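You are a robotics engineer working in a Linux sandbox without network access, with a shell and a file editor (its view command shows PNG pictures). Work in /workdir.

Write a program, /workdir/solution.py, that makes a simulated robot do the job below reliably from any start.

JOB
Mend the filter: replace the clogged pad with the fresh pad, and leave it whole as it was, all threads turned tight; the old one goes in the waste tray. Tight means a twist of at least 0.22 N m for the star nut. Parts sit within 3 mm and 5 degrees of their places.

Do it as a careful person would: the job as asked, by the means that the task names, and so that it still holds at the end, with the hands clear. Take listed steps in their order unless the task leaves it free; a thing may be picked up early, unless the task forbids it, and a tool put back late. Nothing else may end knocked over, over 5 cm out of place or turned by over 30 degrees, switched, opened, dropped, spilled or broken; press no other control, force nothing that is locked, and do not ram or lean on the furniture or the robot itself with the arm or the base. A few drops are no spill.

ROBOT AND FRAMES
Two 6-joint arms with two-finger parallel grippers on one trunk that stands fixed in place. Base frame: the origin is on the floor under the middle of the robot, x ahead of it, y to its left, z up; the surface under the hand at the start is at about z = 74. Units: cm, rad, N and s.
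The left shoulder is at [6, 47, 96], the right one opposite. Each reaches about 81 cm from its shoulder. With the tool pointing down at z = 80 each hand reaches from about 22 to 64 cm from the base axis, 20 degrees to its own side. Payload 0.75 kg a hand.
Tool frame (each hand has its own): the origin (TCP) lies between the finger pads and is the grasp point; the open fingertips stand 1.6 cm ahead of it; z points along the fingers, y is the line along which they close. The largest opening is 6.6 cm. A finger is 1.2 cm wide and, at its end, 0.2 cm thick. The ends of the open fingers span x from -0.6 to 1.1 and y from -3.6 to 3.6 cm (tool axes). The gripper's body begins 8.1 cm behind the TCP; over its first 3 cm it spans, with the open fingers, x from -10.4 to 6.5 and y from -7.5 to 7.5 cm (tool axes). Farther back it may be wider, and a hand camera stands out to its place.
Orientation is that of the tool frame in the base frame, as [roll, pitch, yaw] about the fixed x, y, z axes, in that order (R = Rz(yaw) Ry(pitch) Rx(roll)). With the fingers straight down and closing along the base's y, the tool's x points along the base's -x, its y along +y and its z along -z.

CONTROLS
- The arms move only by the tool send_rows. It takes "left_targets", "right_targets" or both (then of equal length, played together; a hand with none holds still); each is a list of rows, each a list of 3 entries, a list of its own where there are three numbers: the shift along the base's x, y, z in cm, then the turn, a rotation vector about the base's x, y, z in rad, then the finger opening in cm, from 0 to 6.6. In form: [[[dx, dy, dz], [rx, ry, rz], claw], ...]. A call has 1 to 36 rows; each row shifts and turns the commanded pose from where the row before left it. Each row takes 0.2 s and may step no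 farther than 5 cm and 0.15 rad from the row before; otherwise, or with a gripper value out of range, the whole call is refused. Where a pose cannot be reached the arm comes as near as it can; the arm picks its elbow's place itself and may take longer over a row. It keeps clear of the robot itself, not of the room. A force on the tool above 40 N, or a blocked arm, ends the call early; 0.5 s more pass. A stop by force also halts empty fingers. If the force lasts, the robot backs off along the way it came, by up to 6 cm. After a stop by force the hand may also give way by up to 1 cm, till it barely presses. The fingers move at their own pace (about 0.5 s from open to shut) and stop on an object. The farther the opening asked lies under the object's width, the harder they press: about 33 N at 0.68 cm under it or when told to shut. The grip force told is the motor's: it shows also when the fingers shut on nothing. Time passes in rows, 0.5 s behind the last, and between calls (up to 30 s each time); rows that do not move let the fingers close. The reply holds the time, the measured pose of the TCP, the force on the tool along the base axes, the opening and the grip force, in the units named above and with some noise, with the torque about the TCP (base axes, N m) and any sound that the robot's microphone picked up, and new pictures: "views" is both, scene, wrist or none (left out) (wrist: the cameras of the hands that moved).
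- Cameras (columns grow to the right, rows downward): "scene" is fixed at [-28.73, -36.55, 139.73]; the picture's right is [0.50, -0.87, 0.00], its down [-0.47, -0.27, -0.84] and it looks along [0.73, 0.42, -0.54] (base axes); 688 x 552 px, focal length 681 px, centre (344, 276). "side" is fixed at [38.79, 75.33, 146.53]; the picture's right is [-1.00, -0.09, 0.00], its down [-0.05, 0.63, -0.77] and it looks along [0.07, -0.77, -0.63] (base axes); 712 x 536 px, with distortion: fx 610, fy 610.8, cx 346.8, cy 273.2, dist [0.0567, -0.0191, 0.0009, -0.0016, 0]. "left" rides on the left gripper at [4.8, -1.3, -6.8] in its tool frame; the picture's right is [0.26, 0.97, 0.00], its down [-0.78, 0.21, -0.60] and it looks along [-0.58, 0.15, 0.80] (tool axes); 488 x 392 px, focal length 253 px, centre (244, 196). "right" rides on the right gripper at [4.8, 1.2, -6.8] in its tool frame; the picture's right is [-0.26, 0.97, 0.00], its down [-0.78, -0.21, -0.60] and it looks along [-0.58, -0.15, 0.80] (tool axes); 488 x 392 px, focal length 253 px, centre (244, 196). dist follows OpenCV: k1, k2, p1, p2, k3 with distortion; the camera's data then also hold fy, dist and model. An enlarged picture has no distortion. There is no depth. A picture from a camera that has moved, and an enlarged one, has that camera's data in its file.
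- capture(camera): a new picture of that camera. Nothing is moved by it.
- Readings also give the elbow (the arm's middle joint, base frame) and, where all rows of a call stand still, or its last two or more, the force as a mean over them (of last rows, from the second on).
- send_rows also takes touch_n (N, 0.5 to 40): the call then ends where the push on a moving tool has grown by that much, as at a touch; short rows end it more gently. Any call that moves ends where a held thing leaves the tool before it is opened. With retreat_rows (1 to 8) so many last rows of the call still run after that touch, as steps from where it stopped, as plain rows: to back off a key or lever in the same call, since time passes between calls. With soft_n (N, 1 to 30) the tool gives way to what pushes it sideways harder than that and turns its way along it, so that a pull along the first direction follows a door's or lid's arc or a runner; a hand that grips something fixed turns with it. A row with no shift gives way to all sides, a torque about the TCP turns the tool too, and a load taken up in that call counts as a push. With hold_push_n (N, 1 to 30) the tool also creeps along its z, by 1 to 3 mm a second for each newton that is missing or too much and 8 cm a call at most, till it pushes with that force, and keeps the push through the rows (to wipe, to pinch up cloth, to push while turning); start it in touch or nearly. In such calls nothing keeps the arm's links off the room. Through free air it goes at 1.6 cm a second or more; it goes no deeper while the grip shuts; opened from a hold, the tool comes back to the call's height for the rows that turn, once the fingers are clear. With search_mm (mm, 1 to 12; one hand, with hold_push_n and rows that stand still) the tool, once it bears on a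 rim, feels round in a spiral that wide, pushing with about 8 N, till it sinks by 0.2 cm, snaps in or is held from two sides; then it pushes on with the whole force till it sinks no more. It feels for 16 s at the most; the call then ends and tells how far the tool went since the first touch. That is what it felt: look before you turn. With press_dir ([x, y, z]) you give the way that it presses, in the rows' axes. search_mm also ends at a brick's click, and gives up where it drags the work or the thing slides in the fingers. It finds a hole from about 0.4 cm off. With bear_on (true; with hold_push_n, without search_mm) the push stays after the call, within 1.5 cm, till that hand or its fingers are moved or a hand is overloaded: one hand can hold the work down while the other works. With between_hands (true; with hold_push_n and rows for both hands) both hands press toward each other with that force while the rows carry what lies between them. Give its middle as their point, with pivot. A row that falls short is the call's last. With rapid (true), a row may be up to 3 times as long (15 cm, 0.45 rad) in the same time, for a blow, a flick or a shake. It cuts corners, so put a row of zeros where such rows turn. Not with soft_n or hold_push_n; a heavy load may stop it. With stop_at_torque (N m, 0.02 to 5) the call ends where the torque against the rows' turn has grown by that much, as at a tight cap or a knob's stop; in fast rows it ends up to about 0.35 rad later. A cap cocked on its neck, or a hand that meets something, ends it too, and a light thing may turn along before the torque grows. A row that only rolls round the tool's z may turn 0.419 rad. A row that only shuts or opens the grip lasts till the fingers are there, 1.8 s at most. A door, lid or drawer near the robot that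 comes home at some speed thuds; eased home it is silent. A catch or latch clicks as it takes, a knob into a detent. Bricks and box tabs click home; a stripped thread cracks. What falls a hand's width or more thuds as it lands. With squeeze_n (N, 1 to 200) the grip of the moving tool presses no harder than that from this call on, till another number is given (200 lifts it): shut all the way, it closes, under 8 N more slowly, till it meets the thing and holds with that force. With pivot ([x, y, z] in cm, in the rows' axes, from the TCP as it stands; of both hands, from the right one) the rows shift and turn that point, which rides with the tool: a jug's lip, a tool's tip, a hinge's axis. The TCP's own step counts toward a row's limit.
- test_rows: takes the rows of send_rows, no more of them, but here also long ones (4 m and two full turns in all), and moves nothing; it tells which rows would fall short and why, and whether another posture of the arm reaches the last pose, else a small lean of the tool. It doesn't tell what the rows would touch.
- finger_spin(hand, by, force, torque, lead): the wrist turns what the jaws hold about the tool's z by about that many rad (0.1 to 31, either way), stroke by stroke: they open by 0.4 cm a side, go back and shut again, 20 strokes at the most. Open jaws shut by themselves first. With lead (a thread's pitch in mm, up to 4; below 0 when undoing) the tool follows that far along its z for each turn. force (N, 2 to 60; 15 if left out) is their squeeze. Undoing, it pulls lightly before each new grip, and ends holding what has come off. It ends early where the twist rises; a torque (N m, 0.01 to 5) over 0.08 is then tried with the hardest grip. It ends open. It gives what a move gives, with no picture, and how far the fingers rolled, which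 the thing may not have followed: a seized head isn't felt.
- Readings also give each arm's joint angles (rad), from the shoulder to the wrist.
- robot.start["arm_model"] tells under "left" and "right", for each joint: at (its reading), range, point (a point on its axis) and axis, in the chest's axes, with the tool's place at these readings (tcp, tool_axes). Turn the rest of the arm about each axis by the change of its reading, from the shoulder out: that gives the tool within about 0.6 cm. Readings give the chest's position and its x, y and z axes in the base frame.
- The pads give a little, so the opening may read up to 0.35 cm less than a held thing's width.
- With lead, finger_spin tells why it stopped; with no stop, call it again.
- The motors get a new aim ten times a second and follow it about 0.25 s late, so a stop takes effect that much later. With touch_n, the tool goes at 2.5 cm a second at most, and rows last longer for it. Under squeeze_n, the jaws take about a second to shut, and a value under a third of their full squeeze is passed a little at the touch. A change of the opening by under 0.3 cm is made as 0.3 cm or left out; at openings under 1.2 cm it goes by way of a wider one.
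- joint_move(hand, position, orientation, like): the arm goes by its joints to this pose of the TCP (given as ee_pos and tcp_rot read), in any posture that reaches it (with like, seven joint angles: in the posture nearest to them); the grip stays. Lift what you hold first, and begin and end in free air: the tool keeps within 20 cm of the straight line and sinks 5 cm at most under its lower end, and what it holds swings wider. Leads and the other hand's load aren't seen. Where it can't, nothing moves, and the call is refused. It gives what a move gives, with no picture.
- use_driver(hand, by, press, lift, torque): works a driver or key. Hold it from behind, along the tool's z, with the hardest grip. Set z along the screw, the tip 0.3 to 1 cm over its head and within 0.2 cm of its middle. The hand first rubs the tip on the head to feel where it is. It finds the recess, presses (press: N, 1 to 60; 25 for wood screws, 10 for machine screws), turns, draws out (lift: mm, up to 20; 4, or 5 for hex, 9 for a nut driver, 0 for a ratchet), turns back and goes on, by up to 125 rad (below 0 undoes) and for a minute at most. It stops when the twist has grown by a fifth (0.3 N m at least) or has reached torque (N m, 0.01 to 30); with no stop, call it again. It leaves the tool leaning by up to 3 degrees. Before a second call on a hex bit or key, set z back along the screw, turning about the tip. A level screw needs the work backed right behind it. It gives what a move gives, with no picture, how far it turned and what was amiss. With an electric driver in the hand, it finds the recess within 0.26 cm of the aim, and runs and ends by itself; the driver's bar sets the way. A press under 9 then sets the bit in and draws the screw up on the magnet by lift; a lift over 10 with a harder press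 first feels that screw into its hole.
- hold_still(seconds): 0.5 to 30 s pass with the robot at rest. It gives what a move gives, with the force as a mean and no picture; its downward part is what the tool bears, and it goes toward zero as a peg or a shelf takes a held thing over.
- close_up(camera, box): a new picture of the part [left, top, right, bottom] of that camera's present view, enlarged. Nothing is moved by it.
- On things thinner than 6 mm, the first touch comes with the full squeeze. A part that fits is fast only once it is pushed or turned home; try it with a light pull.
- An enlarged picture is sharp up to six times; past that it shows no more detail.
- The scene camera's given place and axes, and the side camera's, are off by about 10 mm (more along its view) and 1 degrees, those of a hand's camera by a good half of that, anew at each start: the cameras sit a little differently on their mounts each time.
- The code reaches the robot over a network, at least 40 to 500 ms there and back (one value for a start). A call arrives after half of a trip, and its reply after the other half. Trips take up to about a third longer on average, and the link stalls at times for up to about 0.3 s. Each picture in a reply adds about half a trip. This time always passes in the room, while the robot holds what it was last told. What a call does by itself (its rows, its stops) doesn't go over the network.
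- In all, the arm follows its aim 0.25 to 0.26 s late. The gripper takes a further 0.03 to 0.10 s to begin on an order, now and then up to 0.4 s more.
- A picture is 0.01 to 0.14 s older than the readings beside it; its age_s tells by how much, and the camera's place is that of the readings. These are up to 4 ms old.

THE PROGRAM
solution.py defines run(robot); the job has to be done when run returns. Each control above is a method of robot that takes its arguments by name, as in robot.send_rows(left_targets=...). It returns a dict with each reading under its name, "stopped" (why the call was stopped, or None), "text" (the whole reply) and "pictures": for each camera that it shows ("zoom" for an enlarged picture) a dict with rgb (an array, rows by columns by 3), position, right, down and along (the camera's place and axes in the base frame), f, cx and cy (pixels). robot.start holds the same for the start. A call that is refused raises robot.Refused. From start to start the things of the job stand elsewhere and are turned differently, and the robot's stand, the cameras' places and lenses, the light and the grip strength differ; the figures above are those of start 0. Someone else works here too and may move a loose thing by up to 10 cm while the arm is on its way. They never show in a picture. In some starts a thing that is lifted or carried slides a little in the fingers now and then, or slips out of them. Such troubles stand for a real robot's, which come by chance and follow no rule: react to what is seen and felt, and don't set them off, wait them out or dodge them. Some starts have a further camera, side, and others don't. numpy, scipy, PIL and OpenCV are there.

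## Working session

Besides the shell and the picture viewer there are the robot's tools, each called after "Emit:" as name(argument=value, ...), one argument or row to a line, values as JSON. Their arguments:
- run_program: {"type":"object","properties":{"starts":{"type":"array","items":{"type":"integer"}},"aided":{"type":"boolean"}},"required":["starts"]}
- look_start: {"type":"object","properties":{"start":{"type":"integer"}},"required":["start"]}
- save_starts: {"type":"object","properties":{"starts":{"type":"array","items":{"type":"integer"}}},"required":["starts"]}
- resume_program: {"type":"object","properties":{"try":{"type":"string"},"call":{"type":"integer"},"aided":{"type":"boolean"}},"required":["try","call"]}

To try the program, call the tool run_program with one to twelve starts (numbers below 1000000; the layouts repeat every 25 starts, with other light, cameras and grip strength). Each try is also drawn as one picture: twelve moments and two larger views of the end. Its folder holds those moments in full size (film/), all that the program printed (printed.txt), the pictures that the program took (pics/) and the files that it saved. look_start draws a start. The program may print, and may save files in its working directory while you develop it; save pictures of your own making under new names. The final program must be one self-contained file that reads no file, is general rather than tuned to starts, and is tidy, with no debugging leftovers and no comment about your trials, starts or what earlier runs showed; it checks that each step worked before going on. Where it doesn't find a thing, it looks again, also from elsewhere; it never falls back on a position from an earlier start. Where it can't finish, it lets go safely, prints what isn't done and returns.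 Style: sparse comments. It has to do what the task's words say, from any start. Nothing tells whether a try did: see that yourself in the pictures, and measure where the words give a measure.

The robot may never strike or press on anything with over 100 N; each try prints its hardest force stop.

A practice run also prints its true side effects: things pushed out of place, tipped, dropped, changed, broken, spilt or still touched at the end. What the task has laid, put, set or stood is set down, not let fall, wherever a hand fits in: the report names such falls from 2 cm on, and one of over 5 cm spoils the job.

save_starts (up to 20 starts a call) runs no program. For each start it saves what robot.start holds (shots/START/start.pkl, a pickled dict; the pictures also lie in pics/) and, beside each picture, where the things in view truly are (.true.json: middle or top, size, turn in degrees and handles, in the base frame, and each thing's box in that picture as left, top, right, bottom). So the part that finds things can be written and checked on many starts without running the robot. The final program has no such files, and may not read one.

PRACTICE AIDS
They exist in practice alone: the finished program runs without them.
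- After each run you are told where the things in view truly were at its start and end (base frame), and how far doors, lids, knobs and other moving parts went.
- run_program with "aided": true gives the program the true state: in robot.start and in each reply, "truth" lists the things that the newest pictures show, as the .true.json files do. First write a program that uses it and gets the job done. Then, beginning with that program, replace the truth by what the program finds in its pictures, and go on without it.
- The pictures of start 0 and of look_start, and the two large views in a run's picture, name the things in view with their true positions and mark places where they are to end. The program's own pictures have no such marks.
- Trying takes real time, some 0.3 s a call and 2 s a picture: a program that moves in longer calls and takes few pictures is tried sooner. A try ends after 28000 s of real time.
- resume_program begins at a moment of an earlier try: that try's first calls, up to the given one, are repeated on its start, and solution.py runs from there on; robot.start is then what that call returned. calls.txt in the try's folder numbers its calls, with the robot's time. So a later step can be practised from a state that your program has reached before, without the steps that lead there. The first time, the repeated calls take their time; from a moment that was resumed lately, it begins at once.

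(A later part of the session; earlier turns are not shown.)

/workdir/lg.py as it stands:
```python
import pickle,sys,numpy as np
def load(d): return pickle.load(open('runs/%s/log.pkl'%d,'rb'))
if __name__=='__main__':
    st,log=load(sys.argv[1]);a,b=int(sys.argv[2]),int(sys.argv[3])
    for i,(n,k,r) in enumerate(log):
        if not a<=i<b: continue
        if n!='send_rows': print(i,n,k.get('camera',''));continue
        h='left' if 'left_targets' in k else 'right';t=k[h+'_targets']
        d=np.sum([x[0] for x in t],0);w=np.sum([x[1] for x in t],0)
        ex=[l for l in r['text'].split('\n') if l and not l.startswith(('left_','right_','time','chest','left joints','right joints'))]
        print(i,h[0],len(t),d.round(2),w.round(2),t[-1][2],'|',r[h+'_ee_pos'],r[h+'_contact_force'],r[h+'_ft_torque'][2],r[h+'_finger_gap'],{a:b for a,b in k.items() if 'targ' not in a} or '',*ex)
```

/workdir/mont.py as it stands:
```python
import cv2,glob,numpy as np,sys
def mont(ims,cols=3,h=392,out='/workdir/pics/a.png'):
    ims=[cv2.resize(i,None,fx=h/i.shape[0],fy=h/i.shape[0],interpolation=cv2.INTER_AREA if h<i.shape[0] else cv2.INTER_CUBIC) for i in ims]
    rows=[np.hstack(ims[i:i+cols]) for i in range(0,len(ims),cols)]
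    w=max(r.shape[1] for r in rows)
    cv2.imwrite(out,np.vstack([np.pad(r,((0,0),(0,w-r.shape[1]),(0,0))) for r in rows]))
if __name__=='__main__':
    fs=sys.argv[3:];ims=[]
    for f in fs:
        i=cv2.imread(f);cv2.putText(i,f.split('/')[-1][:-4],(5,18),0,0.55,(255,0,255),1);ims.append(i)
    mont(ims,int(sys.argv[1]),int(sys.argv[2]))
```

```bash
cd /workdir && cat p5_bench.py
```

```text
# ---------------------------------------------------------------- seeing

GOOD_FIT, FAIR_FIT = 0.63, 0.45
EASY_REACH = 58.5
TILTS = ([spin(x=angle * DEG) for angle in (-30, -15, 15, 30)]
         + [spin(y=angle * DEG) for angle in (-40, -24, -12, 12, 24, 40)])
NUT_RESTS = [spin(), spin(y=np.pi)] + [spin(z=yaw * DEG) @ spin(y=tilt * DEG)
                                       for tilt in (47, 90) for yaw in range(0, 360, 30)]


class Bench:
    """What is known of the things on the table, and the looking that keeps it true."""

    def __init__(self, robot):
        self.robot = robot
        self.arms = [Arm(robot, 'left'), Arm(robot, 'right')]
        self.clogged = plate('clogged pad', 5.8, 0.9, 3.5, PURPLE)
        self.fresh = plate('fresh pad', 5.8, 0.9, 3.5, GREEN, window=True)
        plates = [plate('collector plate', 5.0, 1.4, 4.4, BLACK),
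                  plate('feed plate', 5.8, 1.4, 5.8, BLUE),
                  plate('coarse pad', 5.0, 0.9, 7.2, YELLOW, window=True),
                  plate('head plate', 5.8, 1.4, 8.1, STEEL, barb=True)]
        self.nuts = [star_nut(x) for x in STUDS]
        self.wanted = [self.fresh, *plates, *self.nuts]
        self.foot, self.tray = Part('filter', (20, 12, 1.0), None, None), waste_tray()
        self.things = [self.foot, self.tray, self.clogged, *self.wanted]
        self.lost, self.tight, self.main = [self.foot, self.fresh, self.tray], [], None
        self.restack([self.clogged, *plates, *self.nuts])

    def restack(self, stack):
        self.stack = sorted(stack, key=lambda part: (part.seat[2, 3], part.seat[0, 3]))
        self.tight = [nut for nut in self.tight if nut in stack]
        self.foot.shape = filter_shape(self.stack)

    def unstack(self, part):
        self.restack([other for other in self.stack if other is not part])

    def lose(self, part):
        """Marks a part as to be looked for, and returns the mishap to raise."""
        self.lost = [part] + [other for other in self.lost if other is not part]
        return Mishap(f'the {part.name} is not where it should be')

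    def lying(self):
        """The things at known places, without those on the studs."""
        return [thing for thing in self.things if thing not in self.stack + self.lost + [arm.load for arm in self.arms]]

    def off_seat(self, part):
        return (inv(self.foot.pose @ part.seat) @ part.pose)[:3, 3]

    def nearest(self, T):
        return min(self.arms, key=lambda arm: norm(arm.shoulder - T[:3, 3]) - 4 * (arm is self.main))

    def nut_stretch(self, arm):
        return max(arm.stretch(self.foot.pose @ nut.seat @ shift(z=4.5) @ DOWN) for nut in self.nuts)

    def use(self, arm):
        """Sends the other arm out of the way."""
        for other in self.arms:
            rest = other.over((28, 0.9 * other.shoulder[1], CRUISE + 8))
            if other is not arm and apart(other.tool, rest) > 3:
                other.travel(rest)

    def look_at(self, arm, point, height, twist=0.0):
        self.use(arm)
        goal = arm.over(point + UP * height, twist) @ shift(0.36 * (height + 6.8) - 4.8)
        try:
            arm.travel(arm.leaned(goal, EASY_REACH, point), claw=OPEN)
        except Mishap:
            if arm.reply['stopped']:
                raise
            arm.reset_command()
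        return arm.look()

    def rest(self, part, T):
        part.pose = levelled(T, STUD_TOP if part is self.foot else part.size[2]) if tilt_of(T) < 3 * DEG else T

    def sight(self, view, part, spread):
        """Refines a resting part's pose from a picture."""
        found = part.fit([view], part.pose, spread)
        if found.quality < FAIR_FIT:
            wide = part.fit([view], part.pose, np.multiply(spread, 2.5), 400)
            if wide.quality > FAIR_FIT + 0.1:
                found = wide
            elif found.quality < FAIR_FIT - 0.07 or apart(found.pose, wide.pose) > 0.2:
                raise self.lose(part)
        self.rest(part, found.pose)

    def sight_load(self, arm, into=None):
        """Measures how the load sits in the fingers, and checks that what it goes into is still in place."""
        part, view = arm.load, arm.look()
        found = part.fit([view], view.tool @ arm.held, (1.5, 3, 1.5, 0.25, 0.1, 0.2))
        if found.quality < GOOD_FIT:
            wide = part.fit([view], view.tool @ arm.held, (6, 15, 3, 1.0, 0.15, 0.6), 600)
            found = wide if wide.quality > found.quality + 0.03 else found
        if found.quality < FAIR_FIT - 0.1:
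            raise Mishap(f'the {part.name} does not sit in the fingers as it should')
        arm.held = inv(view.tool) @ found.pose
        view.cover(apply(found.pose, part.hull))
        if into:
            found = fit([view], into.shape, into.pose, (0.5, 0.5, 2, 0.4, 0.4, 0.2))
            if found.share > 0.1 and found.quality < FAIR_FIT - 0.15:
                raise self.lose(into)
        return view

    def refine_studs(self, view, studs, spread):
        found = fit([view], stud_shape(NUT_SEAT, self.foot.shape.solids, studs), self.foot.pose, spread)
        if found.quality > FAIR_FIT:
            self.rest(self.foot, found.pose)

    def sight_studs(self):
        """Measures the studs from where the hand holds a plate over them, and checks the topmost plate."""
        arm = self.main
        self.use(arm)
        tool = min((self.foot.pose @ R @ shift(1.5, 0, STUD_TOP + 3.5) @ DOWN for R in self.foot.turns()),
                   key=lambda T: abs(arm.twist(T)))
        arm.travel(arm.leaned(tool, EASY_REACH + 1), claw=OPEN)
        view = arm.look()
        self.sight(view, self.foot, (0.5, 0.5, 2, 0.4, 0.4, 0.2))
        if not any(part.round for part in self.stack):
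            self.refine_studs(view, STUDS, (0.2, 0.2, 0.7, 0.1, 0.1, 0.08))
            for part in self.stack[-1:]:
                part.pose = self.foot.pose @ part.seat
                self.sight(view, part, (1, 1, 1, 0.15, 0.15, 0.3))
                if abs(self.off_seat(part)[2]) > 0.4:
                    raise self.lose(part)

    def other_nuts(self, part):
        return [self.foot.pose @ nut.seat if nut in self.stack else nut.pose
                for nut in self.nuts if nut is not part and nut not in self.lost]

    def guesses(self, view, part, centre, span):
        """Poses at which a picture may show the part flat on the table, the likeliest first."""
        if part.round:
            others = [view.on_plane(view.pixels(apply(T, UP * KNOB_MIDDLE)), TABLE + KNOB_MIDDLE)
                      for T in self.other_nuts(part)]
            found = [upright(*spot[:2], 0) for spot in red_spots(view, TABLE + KNOB_MIDDLE, 3.6)
                     if all(norm(spot - other) > 2.5 for other in others)]
        else:
            tops = distinct(rectangles(view, *part.size[:2], (*centre, TABLE + part.size[2]), span), 30)
            found = [T for T in (shift(z=-part.size[2]) @ top for top in tops) if part.matches(view, T)]
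        if part is self.foot:
            spots = red_spots(view, TABLE + NUT_SEAT + KNOB_MIDDLE, 3.6)
            found[:0] = [upright(*(a + b)[:2] / 2, np.arctan2(*(a - b)[1::-1]))
                         for a, b in combinations(spots, 2) if 8.3 < norm(a - b) < 11]
        return [T for T in found if 12 < T[0, 3] < 70 and abs(T[1, 3]) < 65]

    def fallen_guesses(self, views, part, centre):
        """Lists of poses at which a fallen part may lie, the likelier ones first."""
        if part.round:
            for body in sorted(red_bodies(views, 3.6), key=lambda T: norm(T[:2, 3] - centre)):
                if all(norm(body[:3, 3] - apply(T, UP * KNOB_MIDDLE)) > 2 for T in self.other_nuts(part)):
                    yield [body @ rest @ shift(z=-KNOB_MIDDLE) for rest in NUT_RESTS]
            return
        if norm(self.foot.pose[:2, 3] - centre) < 8:
            yield [self.foot.pose @ T for T in (part.seat, shift(z=NUT_SEAT), shift(z=STUD_TOP),
                                                *(shift(z=STUD_TOP - 1) @ spin(y=k * DEG) for k in (-12, 12)))]
        for tilts in ([spin()], TILTS):
            peaks = [(score, top @ shift(z=-part.size[2])) for view in views for tilt in tilts
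                     for z in np.arange(-12 * np.sin(tilt_of(tilt)), 13, 1.5) + TABLE + part.size[2]
                     for score, top in rectangles(view, *part.size[:2], (*centre, z), 40, tilt)]
            peaks = [(score, T) for score, T in peaks
                     if -0.8 < part.lowest(T) - TABLE < (STUD_TOP + 1 if apart(T, self.foot.pose) < 6 else 3)]
            yield [T for T in distinct(peaks, 80) if sum(part.matches(view, T) for view in views) > 1][:14]

    def best_fit(self, views, part, guesses, spread, trials=200):
        fits = [part.fit(views, T if part.pose is None else part.turned_like(T, part.pose), spread, trials)
                for T in guesses]
        return max((f for f in fits if f.quality > FAIR_FIT + 0.05 and f.share > 0.45),
                   key=lambda f: f.support, default=Fit())

    def spot(self, arm, part, place, again=True):
        """Looks for a part on and around a place; returns whether it is there."""
        view = self.look_at(arm, apply(place, (0, 0, 7 if part is self.foot else 0)), 17)
        spread = (1.5, 1.5, 3, 0.5, 0.5, 0.3) if arm.calibrated else (3, 3, 5, 0.8, 0.8, 1)
        found = near = part.fit([view], place, spread, 200)
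        if near.quality < GOOD_FIT or part in self.lost or not arm.calibrated:
            found = self.best_fit([view], part, [place] + self.guesses(view, part, place[:2, 3], 52)[:6], spread)
            unmoved = part.pose is not None and apart(near.pose, part.pose) < 0.7 and arm.calibrated
            if found.pose is None and unmoved and near.quality > FAIR_FIT - 0.05:
                found = near
        if found.pose is None:
            return False
        self.rest(part, found.pose)
        if again and apart(place, found.pose) > 4:
            return self.spot(arm, part, part.pose, False)
        if not arm.calibrated and part is not self.tray:
            return self.calibrate(arm, part)
        return True

    def survey(self, arm, part, place, again=True):
        """Looks from three sides for a part that may have fallen; returns whether it is there."""
        self.prepare(arm)
        centre, found = place[:2, 3], Fit()
        point = np.r_[centre, TABLE + (7 if apart(place, self.foot.pose) < 8 else 1)]
        views = [self.look_at(arm, point, 17, twist) for twist in (0, 1.6, -1.6)]
        for guesses in self.fallen_guesses(views, part, centre):
            found = max(found, self.best_fit(views, part, guesses, (6, 6, 5, 0.6, 0.6, 0.7)), key=lambda f: f.support)
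            if found.quality > GOOD_FIT:
                break
        if found.pose is None:
            return False
        self.rest(part, found.pose)
        if again and apart(place, found.pose) > 6:
            return self.survey(arm, part, part.pose, False)
        off = self.off_seat(part)
        if norm(off[:2]) < 0.6 and abs(off[2]) < 0.4 + THREAD * part.round and tilt_of(part.pose) < 10 * DEG:
            self.restack(self.stack + [part])
        return True

    def likely_places(self, part):
        if part.pose is not None:
            yield upright(*part.pose[:2, 3], yaw_of(part.pose))
            self.use(None)
        yield from self.guesses(View(self.robot.capture(camera='scene')['pictures']['scene']), part, (42, 0), 110)[:2]
        middle = -12 if part.pose is None else part.pose[1, 3]
        for y in sorted((-52, -36, -20, -6, 6, 20, 36, 52), key=lambda y: abs(y - middle)):
            view = self.look_at(self.nearest(shift(y=y)), np.array([40, y, TABLE]), 30, -np.sign(y) * 0.6)
            yield from self.guesses(view, part, (40, y), 80)[:2]

    def find(self, part):
        fallen = part.seat is not None and part.pose is not None
        if fallen and apart(part.pose, self.foot.pose) < 15:
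            self.unstack(part)
            self.locate(self.main, self.foot)
        search = self.survey if fallen else self.spot
        if not any(search(self.nearest(place), part, place) for place in self.likely_places(part)):
            raise Trouble(f'the {part.name} is nowhere to be seen')
        self.lost.remove(part)
        self.main = self.main or min(self.arms, key=self.nut_stretch)

    def locate(self, arm, part):
        """Takes a fresh look at a part, with the arm that is to handle it."""
        if part in self.stack:
            self.locate(arm, self.foot)
            part.pose = self.foot.pose @ part.seat
            return
        if part.round or part is self.tray or self.is_astray(part):
            self.prepare(arm)
        if not self.spot(arm, part, part.pose):
            raise self.lose(part)

    def is_astray(self, part):
        return tilt_of(part.pose) > 10 * DEG or part.lowest(part.pose) > TABLE + 0.7

    def prepare(self, arm):
        """Calibrates an arm on the nearest flat thing, unless that has been done."""
        if not arm.calibrated:
            flat = [thing for thing in self.lying() if not (thing.round or thing is self.tray or self.is_astray(thing))]
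            self.locate(arm, min(flat + [self.foot], key=lambda thing: norm(thing.pose[:3, 3] - arm.shoulder)))

    def calibrate(self, arm, part):
        """Calibrates an arm on six views of a part; returns whether they agree."""
        arm.sightings, arm.finger_marks, misfits = [], [], []
        top = STUD_TOP if part is self.foot else part.size[2]
        for twist, height in ((0, 17), (1.5, 18), (-1.5, 18), (-0.6, 11), (0.7, 11), (2.6, 12)):
            view = self.look_at(arm, apply(part.pose, (0, 0, top - 2)), height, twist)
            spread = (2, 2, 3, 0.8, 0.8, 0.6) if len(arm.sightings) < 3 else (1, 1, 1, 0.4, 0.4, 0.3)
            found = part.fit([view], part.pose, spread, 400)
            if not arm.finger_marks:
                arm.mark_fingers()
            if found.quality > FAIR_FIT:
                arm.note(view, found)
                part.pose, misfits = arm.calibrate(part.pose)
        print('   cal', arm.offsets / DEG, arm.mount_error, misfits, len(arm.finger_marks))  #DBG
        arm.calibrated = np.sum(np.less(misfits, 4)) >= 4
        if not arm.calibrated:
            arm.offsets, arm.mount_error = np.zeros(6), np.zeros(6)
        return arm.calibrated
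```

```bash
cd /workdir && cat p6_handle.py
```

```text
# ---------------------------------------------------------------- handling

HAND = np.array([(x, y, -8.1) for x in np.linspace(-10.4, 6.5, 7) for y in np.linspace(-7.5, 7.5, 6)]
                + [(x, y, -5.9) for x in (4, 5.7) for y in (-2, 0, 2)]
                + [(FINGER_X + k * (0.5 + 0.3 * t), side * (3.55 + 0.47 * t), TIP - t)
                   for t in (0, 1.5, 3, 4.5, 6) for k in (-1, 1) for side in (-1, 1)])
WORKSPACE = (57.0, 60.0)
LEANS = (-40 * DEG, 50 * DEG)
SWING = 2.7
NUT_CLAW = 5.2
BARRED = 100


class Handler(Bench):
    """Chooses grips and places, and carries parts."""

    def __init__(self, robot):
        super().__init__(robot)
        self.missed = []

    def obstacles(self, *ignored):
        found = [(np.eye(4), STAND)]
        if not any(thing is self.foot or thing in self.stack for thing in ignored):
            found.append((self.foot.pose, box(LENGTH + 1, 5.8, 0, 12.0)))
        return found + [(thing.pose, thing.solid) for thing in self.lying() if thing not in ignored]

    def strain(self, arm, tool, obstacles):
        """How unwelcome a tool pose is for its reach, wrist angle, room and earlier misses."""
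        points = apply(tool, HAND)
        room = min(distance_to(points, T, solid) for T, solid in obstacles)
        misses = sum(norm(step_between(T, tool) * (3, 3, 3, 1, 1, 1)) < 1.2 for T in self.missed)
        return (2 * max(arm.stretch(tool) - EASY_REACH, 0) ** 2 + 4 * max(2.0 - room, 0) ** 2 + 2 * misses
                + 0.2 * abs(arm.twist(tool)) + BARRED * (abs(arm.twist(tool)) > SWING))

    def strains(self, arm, part, T, obstacles):
        """The strain of each grip (rows) and turn (columns) on the part at T."""
        return np.array([[awkward + self.strain(arm, T @ R @ grip, obstacles) for R in part.turns()]
                         for awkward, grip in part.grips])

    def checked_strains(self, arm, part, T, obstacles):
        """Bars grips at a plate's far end on the filter, and those that the robot refuses near its stand."""
        strains = self.strains(arm, part, T, obstacles)
        for k, j in np.argwhere(strains < BARRED):
            grip = part.grips[k][1]
            tool = arm.leaned(T @ part.turns()[j] @ grip)
            if T[2, 3] > TABLE + 3 and grip[0, 3] < -2:
                strains[k, j] += BARRED
            elif distance_to(apply(tool, HAND), np.eye(4), STAND) < 3 and not arm.reaches(tool):
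                strains[k, j] += BARRED
        return strains

    def taking(self, arm, part):
        return self.checked_strains(arm, part, part.pose, self.obstacles(part))

    def giving(self, arm, part, place, into):
        return self.checked_strains(arm, part, place, self.obstacles(into, *[part] * (part not in self.stack)))

    def best_grip(self, arm, part, place, into):
        """(strain, grip, end pose) of the easiest way for this arm to take the part to a place."""
        here, there = self.taking(arm, part), self.giving(arm, part, place, into)
        total = here.min(1) + there.min(1)
        k = total.argmin()
        first, last = (part.turns()[strains[k].argmin()] for strains in (here, there))
        return total[k], first @ part.grips[k][1], place @ last @ inv(first)

    def free_spot(self, part, legs):
        """(strain, place) of the handiest place on the bare table for these (arm, strain of each grip) legs."""
        obstacles, arms = self.obstacles(*[part] * (part not in self.stack)), [arm for arm, _ in legs]
        outline = np.vstack([rectangle(part.size[0], part.size[1] + 2, 0)[::2, :3], (0, 0, 0)])
        spots = []
        for x, y in np.mgrid[24:55:2, -58:59:2].reshape(2, -1).T:
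            stretch = {arm: arm.stretch(shift(x, y, TABLE + 2) @ DOWN) for arm in self.arms}
            if max(stretch[arm] for arm in arms) > EASY_REACH + 12:
                continue
            cost = 0.1 * apart(shift(x, y), self.foot.pose)
            cost += 0.3 * sum(max(s - 55 if arm in arms else 70 - s, 0) for arm, s in stretch.items())
            for yaw in np.arange(0, np.pi, np.pi / (1 if part.round else 2 if len(arms) == 1 else 6)):
                T = upright(x, y, yaw)
                points = apply(T, outline)
                room = min(distance_to(points, P, solid) for P, solid in obstacles)
                if room > 1.5 and (np.abs(points[:, :2]) < WORKSPACE).all():
                    spots.append((cost + 0.6 * max(3 - room, 0), T))
        if not spots:
            raise Trouble(f'there is no room for the {part.name}')
        best = (np.inf,)
        for cost, T in sorted(spots, key=lambda spot: spot[0])[:400]:
            if cost + sum(np.min(other_end) for _, other_end in legs) > best[0]:
                break
            strain = sum((other_end + self.strains(arm, part, T, obstacles).min(1)).min() for arm, other_end in legs)
            best = min(best, (cost + strain, strain, T), key=lambda spot: spot[0])
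        return best[1:]

    def reach_round(self, arm, part, tool, depth):
        """Lowers the open fingers round a part to this pose, after a last look from depth above."""
        self.missed.append(tool)
        before, back = part.pose, UP if part.round else part.pose[:3, 2]
        arm.travel(arm.leaned(shift(*back * (depth + 0.3)) @ tool),
                   claw=NUT_CLAW if part.round and part in self.stack else OPEN)
        self.sight(arm.look(), part, (0.7, 0.7, 1.5, 0.25, 0.25, 0.15))
        moved = part.pose @ inv(before)
        if part.round:
            moved = shift(*apply(part.pose, UP * KNOB_MIDDLE) - apply(before, UP * KNOB_MIDDLE))
        goal = arm.leaned(moved @ tool)
        arm.settle(shift(*back * depth) @ goal, 0.15, 0.45, 0.8, 4)
        arm.move(goal, speed=0.6)
        if arm.miss(goal)[0][2] < -0.6:
            raise Mishap(f'the fingers did not get round the {part.name}')
        arm.settle(goal, 0.35, 0.3, 0.18, 2)

    def grasp(self, arm, part):
        arm.fingers(0)
        if not -0.5 < arm.gap - part.size[1] < 0.2:
            raise Mishap(f'the fingers did not close on the {part.name}')
        arm.load, arm.held, self.missed = part, inv(arm.tool) @ part.pose, []
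        arm.relax()

    def lift(self, arm):
        part = arm.load
        if part in self.stack:
            arm.rise(self.foot.pose[2, 3] + STUD_TOP + 1.5 - part.pose[2, 3], 1.0)
            self.unstack(part)
        else:
            under = STAND[1, 0] + 2.5 - apply(part.pose, part.hull)[:, 0].min()
            if under > 0:
                arm.move(shift(z=0.8) @ arm.tool, shift(under, 0, 0.8) @ arm.tool, speed=1.0)
            arm.rise(2.0, 1.0)
        self.sight_load(arm)

    def pick(self, arm, part, place, into=None):
        """Picks a part up in the way that suits a place, and returns the pose it is to have there."""
        self.locate(arm, part)
        _, grip, place = self.best_grip(arm, part, place, into)
        self.reach_round(arm, part, part.pose @ grip, part.size[2] + 0.4)
        self.grasp(arm, part)
        self.lift(arm)
        return place

    def release(self, arm):
        part, arm.load = arm.load, None
        part.pose = levelled(arm.tool @ arm.held)
        arm.relax()
        arm.fingers(NUT_CLAW if part.round else OPEN)

    def put(self, arm, place, into=None, blind=False):
        part = arm.load

        def goal(height):
            T = arm.leaned(place @ inv(arm.held))
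            return shift(z=height + part.lowest(place) - part.lowest(T @ arm.held)) @ T

        arm.travel(goal(4.0))
        if not blind:
            self.sight_load(arm, into)
        arm.settle(goal(4.0), 0.3, 1.0, 1.0, 3)
        arm.move(goal(-0.3), speed=0.8)
        if not blind and arm.miss(goal(0))[0][2] < -0.7:
            raise Mishap(f'something lies in the way of the {part.name}')
        self.release(arm)
        arm.rise(4.0)

    def put_aside(self, arm, blind=False):
        """Lays the load on a free spot, as nearly upright as the hand can lean."""
        lean = np.clip(np.arctan2(-arm.held[0, 2], -arm.held[2, 2]), *LEANS)
        resting = pose((spin(y=lean) @ DOWN @ arm.held)[:3, :3])
        resting = shift(z=-arm.load.lowest(resting)) @ resting
        as_held = replace(arm.load, grips=[(0, resting @ inv(arm.held))])
        _, spot = self.free_spot(as_held, [(arm, 0)])
        R = as_held.turns()[self.strains(arm, as_held, spot, self.obstacles()).argmin()]
        self.put(arm, spot @ R @ resting, blind=blind)

    def set_aside(self, part):
        if part in self.stack:
            part.pose = self.foot.pose @ part.seat
        arm, strains = self.taker_of(part)
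        self.put(arm, self.pick(arm, part, self.free_spot(part, [(arm, strains)])[1]))

    def turn_up(self, nut):
        """Turns a fallen nut toward upright, about the line between the fingers."""
        top, obstacles, options = nut.pose[:3, 2], self.obstacles(nut), []
        for yaw in np.arctan2(top[1], top[0]) + np.arange(0, 360, 30 if abs(top[2]) > 0.9 else 180) * DEG:
            tilt = np.arctan2(top[:2] @ heading(yaw), top[2])
            for lean in np.linspace(*LEANS, 10):
                tool = shift(*apply(nut.pose, UP * KNOB_MIDDLE)) @ spin(z=yaw) @ spin(y=lean) @ fingertips(0, -0.5)
                left = abs(lean - tilt - np.clip(lean - tilt, *LEANS))
                options += [(self.strain(arm, tool, obstacles) + 8 * left + abs(lean - tilt / 2)
                             + 3 * (arm is not self.main), arm, tool) for arm in self.arms]
        for _, arm, tool in sorted(options, key=lambda option: option[0])[:20]:
            if arm.reaches(arm.leaned(tool)):
                break
        else:
            raise Trouble('a star nut lies out of reach')
        self.prepare(arm)
        self.use(arm)
        self.reach_round(arm, nut, tool, 3.4)
        self.grasp(arm, nut)
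        self.lift(arm)
        self.put_aside(arm)
        self.lose(nut)

    def taker_of(self, part):
        """The arm that picks the part up most easily, and the strain of each grip."""
        arms = [self.main] if part in self.stack else self.arms
        return min(((arm, self.taking(arm, part).min(1)) for arm in arms),
                   key=lambda leg: leg[1].min() - (leg[0] is self.main))

    def arm_for(self, part, place, into, arms):
        """The one of these arms that takes the part to a place; None if it first had to be laid down on the way."""
        direct = {arm: self.best_grip(arm, part, place, into)[0] for arm in arms
                  if arm is self.main or part not in self.stack}
        arm = min(direct, key=direct.get)
        if direct[arm] < 4:
            return arm
        first = self.taker_of(part)
        last = min(((other, self.giving(other, part, place, into).min(1)) for other in arms),
                   key=lambda leg: leg[1].min())
        strain, spot = self.free_spot(part, [first, last])
        if direct[arm] < strain + 3 or apart(spot, part.pose) < 2 and not self.missed:
            return arm
        self.put(first[0], self.pick(first[0], part, spot))
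        return None
```

```bash
cd /workdir && cat p7_job.py; cat build.sh devjob.py dev.py solution.py
```

```text
# ---------------------------------------------------------------- the job

LEAD = PITCH * SWING / np.pi
SEARCH = [shift()] * 2 + [shift(*0.18 * heading(k * DEG)) for k in (0, 180, 90, 270, 45, 225, 135, 315)]
MOST_SLIDE = 4.0
TIGHT, AIMED_TORQUE = 0.38, 0.47  # N m as read, which includes the wrist's friction


class Job(Handler):
    def __init__(self, robot):
        super().__init__(robot)
        self.origin, self.within_reach, self.discarded = None, False, False

    def bring_near(self):
        """Draws the filter a little closer by its stack of plates, if a nut is too far to turn."""
        arm = self.main
        self.locate(arm, self.foot)
        if self.origin is None:
            self.origin = self.foot.pose
        way = min(self.nut_stretch(arm) - EASY_REACH + 0.3, MOST_SLIDE - apart(self.origin, self.foot.pose))
        if way > 0.9:
            tool = min((self.foot.pose @ R @ fingertips(0, 6.1) for R in self.foot.turns()),
                       key=lambda T: abs(arm.twist(T)))
            self.reach_round(arm, self.foot, tool, 4.2)
            arm.fingers(0)
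            if arm.gap < 5.3:
                raise Mishap('the fingers did not close on the filter')
            held, bias = inv(arm.tool) @ self.foot.pose, arm.bias
            goal = shift(*way * heading(arm.bearing(self.foot.pose))) @ arm.tool
            arm.move(goal, speed=0.4)
            arm.settle(goal, 0.5, 0.6, 0.6, 3)
            arm.bias, self.foot.pose = bias, levelled(arm.tool @ held)
            arm.relax()
            arm.fingers(OPEN)
            arm.rise(7.0)
        self.within_reach = True

    def thread(self, arm):
        """Slides the load down over its stud or studs."""
        part = arm.load

        def goals(height):
            return [self.foot.pose @ shift(part.seat[0, 3], 0, height) @ R @ inv(arm.held) for R in part.turns()]

        def goal(height):
            return min(goals(height), key=lambda T: abs(wrap(yaw_of(T) - yaw_of(arm.tool))))

        def passes(height, aside):
            arm.move(aside @ goal(height - 0.9), speed=0.4)
            print('   try', height, aside[:2, 3], arm.miss(goal(height))[0], arm.reply[arm.hand + '_contact_force'], self.robot.off(part.name))  #DBG
            return arm.miss(goal(height))[0][2] > 0.4

        def feel_past(height):
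            for aside in SEARCH:
                arm.move(goal(height + 1.3))
                self.sight_load(arm)
                arm.move(aside @ goal(height + 0.6), speed=0.4)
                arm.settle(aside @ goal(height + 0.45), 0.08, 0.3, 0.3, 5)
                if passes(height, aside):
                    return
            raise Mishap(f'the {part.name} does not go on')

        # A nut is first held beside its stud, so that one picture shows both.
        starts = [T @ shift(-2.5 * part.round) for T in goals(STUD_TOP + 2)]
        arm.travel(min(starts, key=lambda T: abs(arm.twist(T)) + 2 * max(arm.stretch(T) - EASY_REACH, 0)))
        view = self.sight_load(arm, self.foot)
        if part.round:
            self.refine_studs(view, [part.seat[0, 3]], (0.1, 0.1, 0.2, 0.25, 0.25, 0.08))
        feel_past(STUD_TOP)
        if not part.round and not passes(NUT_SEAT, shift()):
            feel_past(NUT_SEAT)
        seat = part.seat[2, 3] + THREAD * part.round
        arm.move(goal(seat - 0.3), speed=0.8)
        print('   seat', arm.miss(goal(seat))[0], arm.reply[arm.hand + '_contact_force'], self.robot.off(part.name))  #DBG
        if arm.miss(goal(seat))[0][2] < -0.6:
            raise Mishap(f'the {part.name} sticks on its way down')
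        self.restack(self.stack + [part])
        self.release(arm)

    def go_to_nut(self, nut, twist):
        arm = self.main
        self.locate(arm, nut)
        nut.pose = shift(z=THREAD / 2) @ nut.pose
        self.reach_round(arm, nut, arm.over(apply(nut.pose, (0, 0, 2.5)), twist), 2.9)

    def regrip(self, nut, twist):
        """Closes the fingers on a nut on its stud with the wrist at this angle; returns its height over its seat."""
        arm = self.main
        arm.roll(twist - arm.twist(arm.tool))
        self.sight(arm.look(), nut, (0.5, 0.5, 7, 0.2, 0.2, 0.15))
        arm.settle(arm.over(apply(nut.pose, (0, 0, 2.5)), twist), 0.16, 0.35, 0.35, 4)
        self.grasp(arm, nut)
        return self.off_seat(nut)[2]

    def unscrew(self, nut):
        arm, undone = self.main, 0.0
        self.go_to_nut(nut, SWING)
        for _ in range(20):
            undone = max(undone, self.regrip(nut, SWING) - 0.2) + LEAD
            arm.roll(-2 * SWING, LEAD)
            nut.pose = levelled(arm.tool @ arm.held)
            if undone >= THREAD:
                before = arm.tool
                arm.rise(0.6)
                print('   pull', _, undone, arm.tool[2, 3] - before[2, 3])  #DBG
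                if arm.tool[2, 3] > before[2, 3] + 0.3:
                    self.lift(arm)
                    return
            self.release(arm)
        raise Trouble('a star nut does not come off')

    def screw_down(self, nut):
        arm = self.main
        if apart(arm.tool, self.foot.pose @ nut.seat) > 1 or arm.tool[2, 3] > nut.pose[2, 3] + 3.2:
            self.go_to_nut(nut, -SWING)
        for _ in range(20):
            height = self.regrip(nut, -SWING)
            print('   stroke %.2f' % height, arm.reply[arm.hand + '_ft_torque'][2])  #DBG
            if not arm.roll(2 * SWING, -LEAD - 0.3, 0.1 if height < 0.35 else 0.4, stop_at_torque=0.2):
                break
            self.release(arm)
        else:
            raise Trouble('a star nut does not get tight')
        torque = 0.0
        print('   halt', arm.reply['stopped'], '%.2f' % arm.twist(arm.tool), arm.reply[arm.hand + '_ft_torque'][2], [x[2] for x in self.robot.truth('star', 'filter f')])  #DBG
        for _ in range(10):
            arm.roll(0.03)
            torque = max(torque, arm.reply[arm.hand + '_ft_torque'][2])
            print('     ', round(arm.twist(arm.tool), 3), arm.reply[arm.hand + '_ft_torque'][2], [x[2] for x in self.robot.truth('star', 'filter f')])  #DBG
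            if torque >= AIMED_TORQUE:
                break
        self.release(arm)
        arm.retreat(CRUISE)
        if torque < TIGHT:
            raise Mishap('a star nut is not tight yet')
        if height > 0.45:
            self.take_off(nut)
            raise Mishap('a star nut jammed above its seat')
        self.tight.append(nut)

    def in_tray(self, part):
        return bool((np.abs(apply(inv(self.tray.pose) @ part.pose, part.hull)) < (9, 5.5, 2.8)).all())

    def take_off(self, part):
        if part.round:
            self.unscrew(part)
            self.put_aside(self.main)
        elif part is self.clogged:
            self.discard()
        else:
            self.set_aside(part)

    def discard(self):
        pad, floor = self.clogged, shift(z=0.4)
        if pad in self.stack:
            pad.pose = self.foot.pose @ pad.seat
        if self.in_tray(pad):
            for thing in (self.tray, pad):
                self.locate(self.nearest(pad.pose), thing)
            self.discarded = self.in_tray(pad)
            return
        arm = self.arm_for(pad, self.tray.pose @ floor, self.tray, self.arms)
        if arm:
            self.locate(arm, self.tray)
            self.put(arm, self.pick(arm, pad, self.tray.pose @ floor, self.tray), self.tray)

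    def put_on(self, part):
        if self.arm_for(part, self.foot.pose @ part.seat, self.foot, [self.main]):
            self.sight_studs()
            self.pick(self.main, part, self.foot.pose @ part.seat, self.foot)
            self.thread(self.main)
            if not part.round:
                self.main.rise(self.foot.pose[2, 3] + STUD_TOP + 3.5 - self.main.tool[2, 3])

    def step(self):
        """Does the next thing that the job needs; returns False when nothing is left."""
        if self.lost:
            self.find(self.lost[0])
            return True
        astray = [thing for thing in self.lying() if thing.seat is not None and self.is_astray(thing)]
        slack = [nut for nut in self.nuts if nut in self.stack and nut not in self.tight]
        if not self.within_reach:
            self.bring_near()
        elif astray:
            part = max(astray, key=lambda part: part.pose[2, 3])
            (self.turn_up if part.round else self.set_aside)(part)
        elif self.stack != self.wanted[:len(self.stack)]:
            self.take_off(self.stack[-1])
        elif not self.discarded:
            self.discard()
        elif slack:
            self.screw_down(slack[0])
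        elif len(self.stack) < len(self.wanted):
            self.put_on(self.wanted[len(self.stack)])
        elif len(self.tight) == len(self.nuts):
            self.screw_down(self.tight[0])  # the second nut may have eased the first
        else:
            self.use(None)
            return False
        return True

    def recover(self):
        """Empties the hands and lifts them clear."""
        for arm in self.arms:
            part = arm.load
            if part and arm.holds(part) and part not in self.stack:
                arm.retreat(CRUISE)
                self.put_aside(arm, blind=True)
            elif part:
                self.release(arm)
            elif arm.claw == 0:
                arm.fingers(min(max(arm.gap + 1.7, NUT_CLAW), OPEN))
            if part and part not in self.lost:
                self.lost.append(part)
            arm.retreat(CRUISE)

    def work(self):
        upset, setbacks = False, Counter()
        for _ in range(150):
            try:
                if upset:
                    self.recover()
                upset = False
                if not self.step():
                    return
            except (Mishap, self.robot.Refused) as mishap:
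                upset, stage = True, (len(self.stack), self.discarded)
                setbacks[stage] += 1
                if setbacks[stage] > 8:
                    raise Trouble(str(mishap)) from mishap
                print(f'Trying again: {mishap}.')
        raise Trouble('it makes no headway')

    def give_up(self):
        for _ in range(3):
            with suppress(Mishap, Trouble, self.robot.Refused):
                self.recover()
                self.use(None)
                break
        undone = ['the clogged pad is not in the waste tray'] * (not self.discarded)
        undone += [f'the {part.name} is not on the filter' for part in self.wanted if part not in self.stack]
        undone += ['the star nuts are not both made tight'] * (len(set(self.tight)) < len(self.nuts))
        print('Not done: ' + '; '.join(undone or ['the last check of the nuts']) + '.')


def run(robot):
    job = Job(robot)
    try:
        job.work()
    except Trouble as trouble:
        print(f'Giving up: {trouble}.')
        job.give_up()
    else:
        print('The filter has the fresh pad and tight nuts; the clogged pad lies in the waste tray.')
cd /workdir; cat p[0-9]_*.py > main.py
import main
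from main import *
from dev import *
import traceback,sys
STATE={}
_fit=main.fit
def logged_fit(views,shape,guess,spread,trials=120):
    f=_fit(views,shape,guess,spread,trials);robot=STATE['robot'];fr=sys._getframe(1);names=[];part=None
    while fr and len(names)<2:
        n=fr.f_code.co_name
        if n=='fit':part=fr.f_locals['self']
        elif n[0]!='<' and n not in('w','best_fit'):names.append(n)
        fr=fr.f_back
    tag=names[0]+' '+(part.name if part else '-');view=views[-1]
    d=step_between(guess,f.pose);ok=part is None or part.matches(view,f.pose)
    if len(views)>1 and f.quality<.5:return f
    robot.fits.append((tag,max(i for i,l in enumerate(robot.log) if l[0]=='capture' and l[1]['camera']!='scene'),view.camera,view.tool,np.packbits(view.clear),shape,guess,f.pose,f.quality))
    print('  fit#%d c%d %s q%.2f s%.0f v%.2f'%(len(robot.fits),len(robot.log),tag,f.quality,f.support,f.share),(d[:3]/DEG).round(1),d[3:].round(2),'' if ok else 'TINT',*([f.pose[:3,3].round(1),'tilt %.0f'%(tilt_of(f.pose)/DEG)] if len(views)>1 else []))
    return f
class Dev(Job):
    def recover(s):
        print('   !! c%d'%len(s.robot.log),[r['stopped'] for n,k,r in s.robot.log if n=='send_rows'][-1],[l for n,k,r in s.robot.log[-3:] for l in r['text'].split('\n') if 'ound' in l or 'reach' in l])
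        for x in s.robot.capture(camera='scene').get('truth',[]):
            if 'centre' in x and 'leaf' not in x['name']:print('      ',x['name'],x['centre'],x['yaw'],x['tilt'])
        Job.recover(s)
    def fallen_guesses(s,views,part,centre):
        seen=[[x for x in r.get('truth',[]) if x['name']==part.name] for n,k,r in s.robot.log[-8:] if n=='capture']
        s.robot.surveys.append(dict(call=len(s.robot.log),views=[(v.rgb,v.f,v.centre,v.camera,np.packbits(v.clear)) for v in views],name=part.name,centre=centre,foot=s.foot.pose,stack=[s.things.index(p) for p in s.stack],lost=[s.things.index(p) for p in s.lost],index=s.things.index(part),poses=[p.pose for p in s.things],truth=sum(seen,[])))
        return Job.fallen_guesses(s,views,part,centre)
    def survey(s,arm,part,place,again=True):
        r=Job.survey(s,arm,part,place,again)
        print('   survey#%d ->'%len(s.robot.surveys),r,apply(part.pose,(0,0,part.size[2]/2)).round(1),'tilt %.0f'%(tilt_of(part.pose)/DEG),'stack' if part in s.stack else '',{str((x['centre'],x['tilt'])) for x in s.robot.surveys[-1]['truth']})
        return r
def traced(cls):
    for n in ('pick','lift','put','thread','unscrew','screw_down','calibrate','bring_near','find','sight_studs','recover','discard','turn_up','survey','give_up'):
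        if not hasattr(cls,n):continue
        def w(s,*a,_f=getattr(cls,n),_n=n,**k):
            print(_n,'c%d'%len(s.robot.log),*[getattr(x,'name',getattr(x,'hand',x[:3,3].round(1) if isinstance(x,np.ndarray) and x.ndim==2 else '')) for x in a])
            s.robot.stage(s,_n)
            return _f(s,*a,**k)
        setattr(cls,n,w)
traced(Dev)
def go(robot,cls,slip=(0,0)):
    import io,contextlib
    robot=Proxy(robot,slip);robot.fits=[];robot.surveys=[];out=io.StringIO();STATE['robot']=robot;main.fit=logged_fit;main.Job=cls
    try:
        with contextlib.redirect_stdout(out):
            try: main.run(robot)
            except Exception: print('Crash',traceback.format_exc()[-900:])
    finally:
        main.Job=Job
        open('trace.txt','w').write(out.getvalue())
        print(' | '.join(l.replace('Trying again: the ','').replace(' slipped out of the fingers',' slip')[:45] for l in out.getvalue().split('\n') if l[:1].isupper() or 'Error' in l)[-330:])
        robot.dump();pickle.dump(robot.fits,open('fits.pkl','wb'));pickle.dump(robot.surveys,open('surveys.pkl','wb'))
import pickle,numpy as np,cv2,time
np.set_printoptions(precision=2,suppress=True,linewidth=200)
class Proxy:
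    def __init__(s,r,slip=(0,0)):
        s.r=r;s.start=r.start;s.Refused=r.Refused;s.log=[];s.slip=slip;s.left=None;s.rng=np.random.default_rng(int(abs(sum(r.start['left_ee_pos'])+sum(r.start['right_ee_pos']))*1000));s.job=None;s.calm=0
    def stage(s,job,n):
        s.job=job
        if n=='lift':
            part=[a.load for a in job.arms if a.load][0];s.left=None;s.calm-=1
            if s.calm<=0 and s.rng.random()<s.slip[part.round]:s.left=int(s.rng.integers(3,60));s.calm=3
    def __getattr__(s,n):
        def f(**k):
            arm=s.job and next((a for a in s.job.arms if a.load),None)
            if n=='send_rows' and s.left is not None and arm and k[arm.hand+'_targets'][0][2]==0:
                key=arm.hand+'_targets';rows=k[key]
                if s.left<len(rows):
                    z=[0,0,0];k={key:(rows[:s.left]+[[a,b,6.6] for a,b,c in rows[s.left:s.left+2]])[-36:]};s.left=None
                    s.log.append((n,k,s.r.send_rows(**k)));k={key:[[z,z,6.6]]*2+[[z,z,0]]*4}
                    rep=dict(s.r.send_rows(**k),stopped='INJECTED');s.log.append((n,k,rep));return rep
                s.left-=len(rows)
            elif n=='send_rows':s.left=None
            rep=getattr(s.r,n)(**k);s.log.append((n,k,rep));return rep
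        return f
    def dump(s): pickle.dump((s.start,s.log),open('log.pkl','wb'))
    def truth(s,*names):
        t=s.capture(camera='scene').get('truth',[])
        return [(x['name'][:6],x.get('centre'),x['yaw'],x.get('tilt')) for x in t if x['name'].startswith(names)]
    def off(s,name):
        t=s.capture(camera='scene').get('truth',[]);f=[x for x in t if x['name']=='filter foot'];p=[x for x in t if x['name']==name]
        if not f or not p:return None
        f=f[0];p=max(p,key=lambda x:x['centre'][2]);c=np.array(f['centre'][:2])
        if name=='star nut':
            h=4.8*np.array([np.cos(np.radians(f['yaw'])),np.sin(np.radians(f['yaw']))]);c=min((c+h,c-h),key=lambda c:np.linalg.norm(c-p['centre'][:2]))
        return (c-p['centre'][:2]).round(2),(f['yaw']-p['yaw']+90)%180-90,p['foot_top_z'][0]
def draw(v,shape,T,k=2,img=None,col=(0,255,255)):
    from main import apply,inv
    if img is None:
        img=cv2.resize(v.rgb[...,::-1],None,fx=k,fy=k,interpolation=cv2.INTER_CUBIC)
        m=cv2.resize(v.clear,None,fx=k,fy=k,interpolation=cv2.INTER_NEAREST)==0;img[m,0]=img[m,0]//2+60
    P,_=shape.seen_from(apply(inv(T),v.camera[:3,3]))
    for u in v.pixels(apply(T,P)):
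        if np.abs(u).max()<5000: cv2.circle(img,tuple(((u+.5)*k-.5).round().astype(int)),2,col,-1)
    return img
import sys; sys.path.insert(0,'/workdir')
from devjob import *
def run(robot): go(robot,Dev)
```

```bash
cd /workdir && ls runs/ | tail -14 && grep -n "fit#26[5-9]\|fit#27[0-5]" -A0 runs/018_start35/trace.txt; cat ov.py; cat gd.py
```

```text
017_start24
017_start9
018_start11
018_start15
018_start18
018_start20
018_start27
018_start34
018_start35
018_start38
018_start41
018_start42
018_start48
018_start49
375:  fit#265 c404 sight clogged pad q0.84 s49 v0.96 [ 0.   0.5 -0.1] [ 0.08 -0.05  0.14] 
--
377:  fit#266 c411 sight_load clogged pad q0.85 s41 v0.85 [0.1 0.5 0.3] [0.12 0.03 0.02] 
--
379:  fit#267 c414 sight_load clogged pad q0.87 s43 v0.85 [-0.1  0.1  0. ] [-0.  0. -0.] 
--
382:  fit#268 c482 spot clogged pad q0.85 s36 v1.00 [ 0.7  0.5 -0.1] [-0.15 -0.08 -0.05] 
383:  fit#269 c518 sight clogged pad q0.88 s53 v0.96 [-0.2  0.3  0.1] [0.09 0.12 0.05] 
--
385:  fit#270 c525 sight_load clogged pad q0.87 s43 v0.85 [-0.4  0.4 -0.1] [ 0.07 -0.02 -0.02] 
--
387:  fit#271 c527 sight_load clogged pad q0.05 s-19 v0.85 [-0.   0.4 -0.6] [-0.09  0.05  0.02] TINT
388:  fit#272 c527 sight_load clogged pad q0.38 s7 v0.92 [-8.8 16.3  1.6] [-0.1  -0.02 -1.09] 
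--
404:  fit#273 c543 spot filter q0.63 s49 v0.98 [-0.3 -0.   0. ] [ 0.01 -0.18 -0.05] 
--
406:  fit#274 c549 survey clogged pad q0.78 s87 v1.00 [2.1 0.2 1.5] [-0.04  0.13 -0.17]  [30.1  5.6 73.8] tilt 2
407:  fit#275 c549 survey clogged pad q0.78 s87 v1.00 [2.2 0.2 1.5] [ 0.46 -0.62 -1.66]  [30.1  5.6 73.8] tilt 2
"""ov.py RUN cols h fit#... : overlays"""
import sys,pickle
from devjob import *
from mont import mont
from lg import load
def view_of(log,f):
    pics=log[f[1]][2]['pictures'];v=View(list(pics.values())[0],f[2]);v.tool=f[3];v.clear=np.unpackbits(f[4]).reshape(v.clear.shape);return v
if __name__=='__main__':
    d=sys.argv[1];st,log=load(d);fits=pickle.load(open(f'runs/{d}/fits.pkl','rb'));ims=[]
    for a in sys.argv[4:]:
        if a[0]=='c':
            im=list(log[int(a[1:])][2]['pictures'].values())[0]['rgb'][...,::-1].copy();im=cv2.resize(im,None,fx=2,fy=2,interpolation=cv2.INTER_CUBIC);t=a
        else:
            f=fits[int(a)-1];im=draw(view_of(log,f),f[5],f[7]);t='%s %s %.2f'%(a,f[0],f[8])
        cv2.putText(im,t,(5,30),0,1,(255,0,255),2);ims.append(im)
    mont(ims,int(sys.argv[2]),int(sys.argv[3]))
import pickle,glob,sys,collections
from devjob import *
D=collections.defaultdict(list)
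for d in sorted(glob.glob('runs/%s_start*'%sys.argv[1])):
    fits=pickle.load(open(d+'/fits.pkl','rb'));prev=None;n=0
    for i,f in enumerate(fits):
        if f[0].startswith('sight_load') and not f[0].endswith('-'):
            if prev and prev[0].startswith('sight ') and f[8]>.6 and 'nut' not in f[0] and i<450:
                tip=apply(inv(f[7])@f[3],(FINGER_X,0,TIP));D[f[0][11:],prev[7][2,3]>76].append(round(tip[2],2))
            st=step_between(f[6],f[7])
            if prev and prev[0].startswith('sight_load') and prev[1]!=f[1] and (f[8]<.55 or norm(st[3:])>.3) and 'nut' not in f[0]:print(d,i+1,f[0],'%.2f'%f[8],(st[:3]/DEG).round(0),st[3:])
        prev=f
for k,v in D.items():print(k,sorted(map(float,v))[:16])
```

```bash
cd /workdir && grep -h "sight_load" runs/018_*/trace.txt | grep -v "sight_load -" | awk '{for(i=1;i<=NF;i++) if($i ~ /^q[0-9]/) print $4,$5,substr($i,2)}' | sort | awk '{k=$1" "$2; v[k]=v[k]" "$3; n[k]++} END{for(k in v){split(v[k],a," "); print k,n[k],a[1],a[2],a[3],a[4],a[5],a[6],a[7],a[8],a[9],a[10],a[11],a[12],"| med",a[int(n[k]/2)]}}'
```

```text
fresh pad 185 0.58 0.59 0.59 0.59 0.59 0.60 0.62 0.62 0.62 0.63 0.63 0.64 | med 0.68
collector plate 60 0.37 0.76 0.76 0.76 0.78 0.78 0.78 0.78 0.79 0.79 0.79 0.79 | med 0.82
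star nut 360 0.48 0.49 0.49 0.50 0.50 0.50 0.54 0.54 0.55 0.55 0.55 0.55 | med 0.66
coarse pad 78 0.59 0.59 0.59 0.60 0.60 0.60 0.60 0.60 0.60 0.60 0.60 0.60 | med 0.64
feed plate 56 0.79 0.79 0.80 0.80 0.80 0.80 0.80 0.81 0.81 0.82 0.82 0.82 | med 0.84
head plate 69 0.57 0.57 0.59 0.60 0.60 0.60 0.60 0.60 0.60 0.61 0.62 0.62 | med 0.66
clogged pad 669 0.05 0.15 0.20 0.38 0.68 0.71 0.71 0.72 0.72 0.74 0.76 0.77 | med 0.81
```

```bash
cd /workdir && python3 ov.py 018_start35 3 480 270 271 272 && sed -n 385,403p runs/018_start35/trace.txt; grep -n "sight_load collector plate q0.37" -B3 -A6 runs/018_*/trace.txt | cut -c1-190
```

```text
  fit#270 c525 sight_load clogged pad q0.87 s43 v0.85 [-0.4  0.4 -0.1] [ 0.07 -0.02 -0.02] 
put c525 left [28.  2. 74.]
  fit#271 c527 sight_load clogged pad q0.05 s-19 v0.85 [-0.   0.4 -0.6] [-0.09  0.05  0.02] TINT
  fit#272 c527 sight_load clogged pad q0.38 s7 v0.92 [-8.8 16.3  1.6] [-0.1  -0.02 -1.09] 
Trying again: something lies in the way of the clogged pad.
recover c529
   !! c529 None []
       filter foot [42.8, 4.8, 79.7] -106.0 0
       fresh pad [39.1, -22.6, 74.4] 155.0 0
       collector plate [43.7, 47.5, 74.7] -1.0 0
       feed plate [37.8, 37.5, 74.7] -1.0 0
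       coarse pad [49.4, 33.7, 74.4] -91.0 0
       head plate [34.9, 27.6, 75.8] -1.0 0
       star nut [33.3, 17.8, 75.1] -32.0 0
       star nut [47.1, 21.4, 75.1] 49.0 0
       clogged pad [27.2, -1.5, 74.9] -91.0 9
       waste tray [57.0, -25.0, 75.4] -90.0 0
put c532 left [30.   8.  74.5]
find c541 clogged pad
runs/018_start15/trace.txt-223-  fit#172 c419 spot collector plate q0.80 s34 v1.00 [ 0.7 -0.  -0.3] [ 0.08  0.23 -0.37] 
runs/018_start15/trace.txt-224-  fit#173 c421 sight collector plate q0.92 s56 v1.00 [ 0.  -0.2 -0.1] [-0.13  0.08  0.22] 
runs/018_start15/trace.txt-225-lift c428 left
runs/018_start15/trace.txt:226:  fit#174 c430 sight_load collector plate q0.37 s6 v0.88 [ 0.   0.  -1.3] [-0.01 -0.03  0.02] 
runs/018_start15/trace.txt-227-  fit#175 c430 sight_load collector plate q0.89 s49 v0.90 [ 0.5 -0.3 -1.4] [-0.01 -0.49  0.06] 
runs/018_start15/trace.txt-228-thread c430 left
runs/018_start15/trace.txt-229-  fit#176 c432 sight_load collector plate q0.91 s51 v0.90 [-0.  0. -0.] [-0. -0. -0.] 
runs/018_start15/trace.txt-230-  fit#177 c432 sight_load - q0.77 s22 v0.22 [0.1 0.  0.2] [-0.07  0.01  0.07] 
runs/018_start15/trace.txt-231-  fit#178 c434 sight_load collector plate q0.90 s50 v0.90 [-0.  0.  0.] [-0. -0. -0.] 
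runs/018_start15/trace.txt-232-   try 11.5 [0. 0.] [-0.03 -0.12  0.62] [-0.9, 1.0, 1.8] (array([ 0.1, -0.1]), 0.0, 84.8)
```

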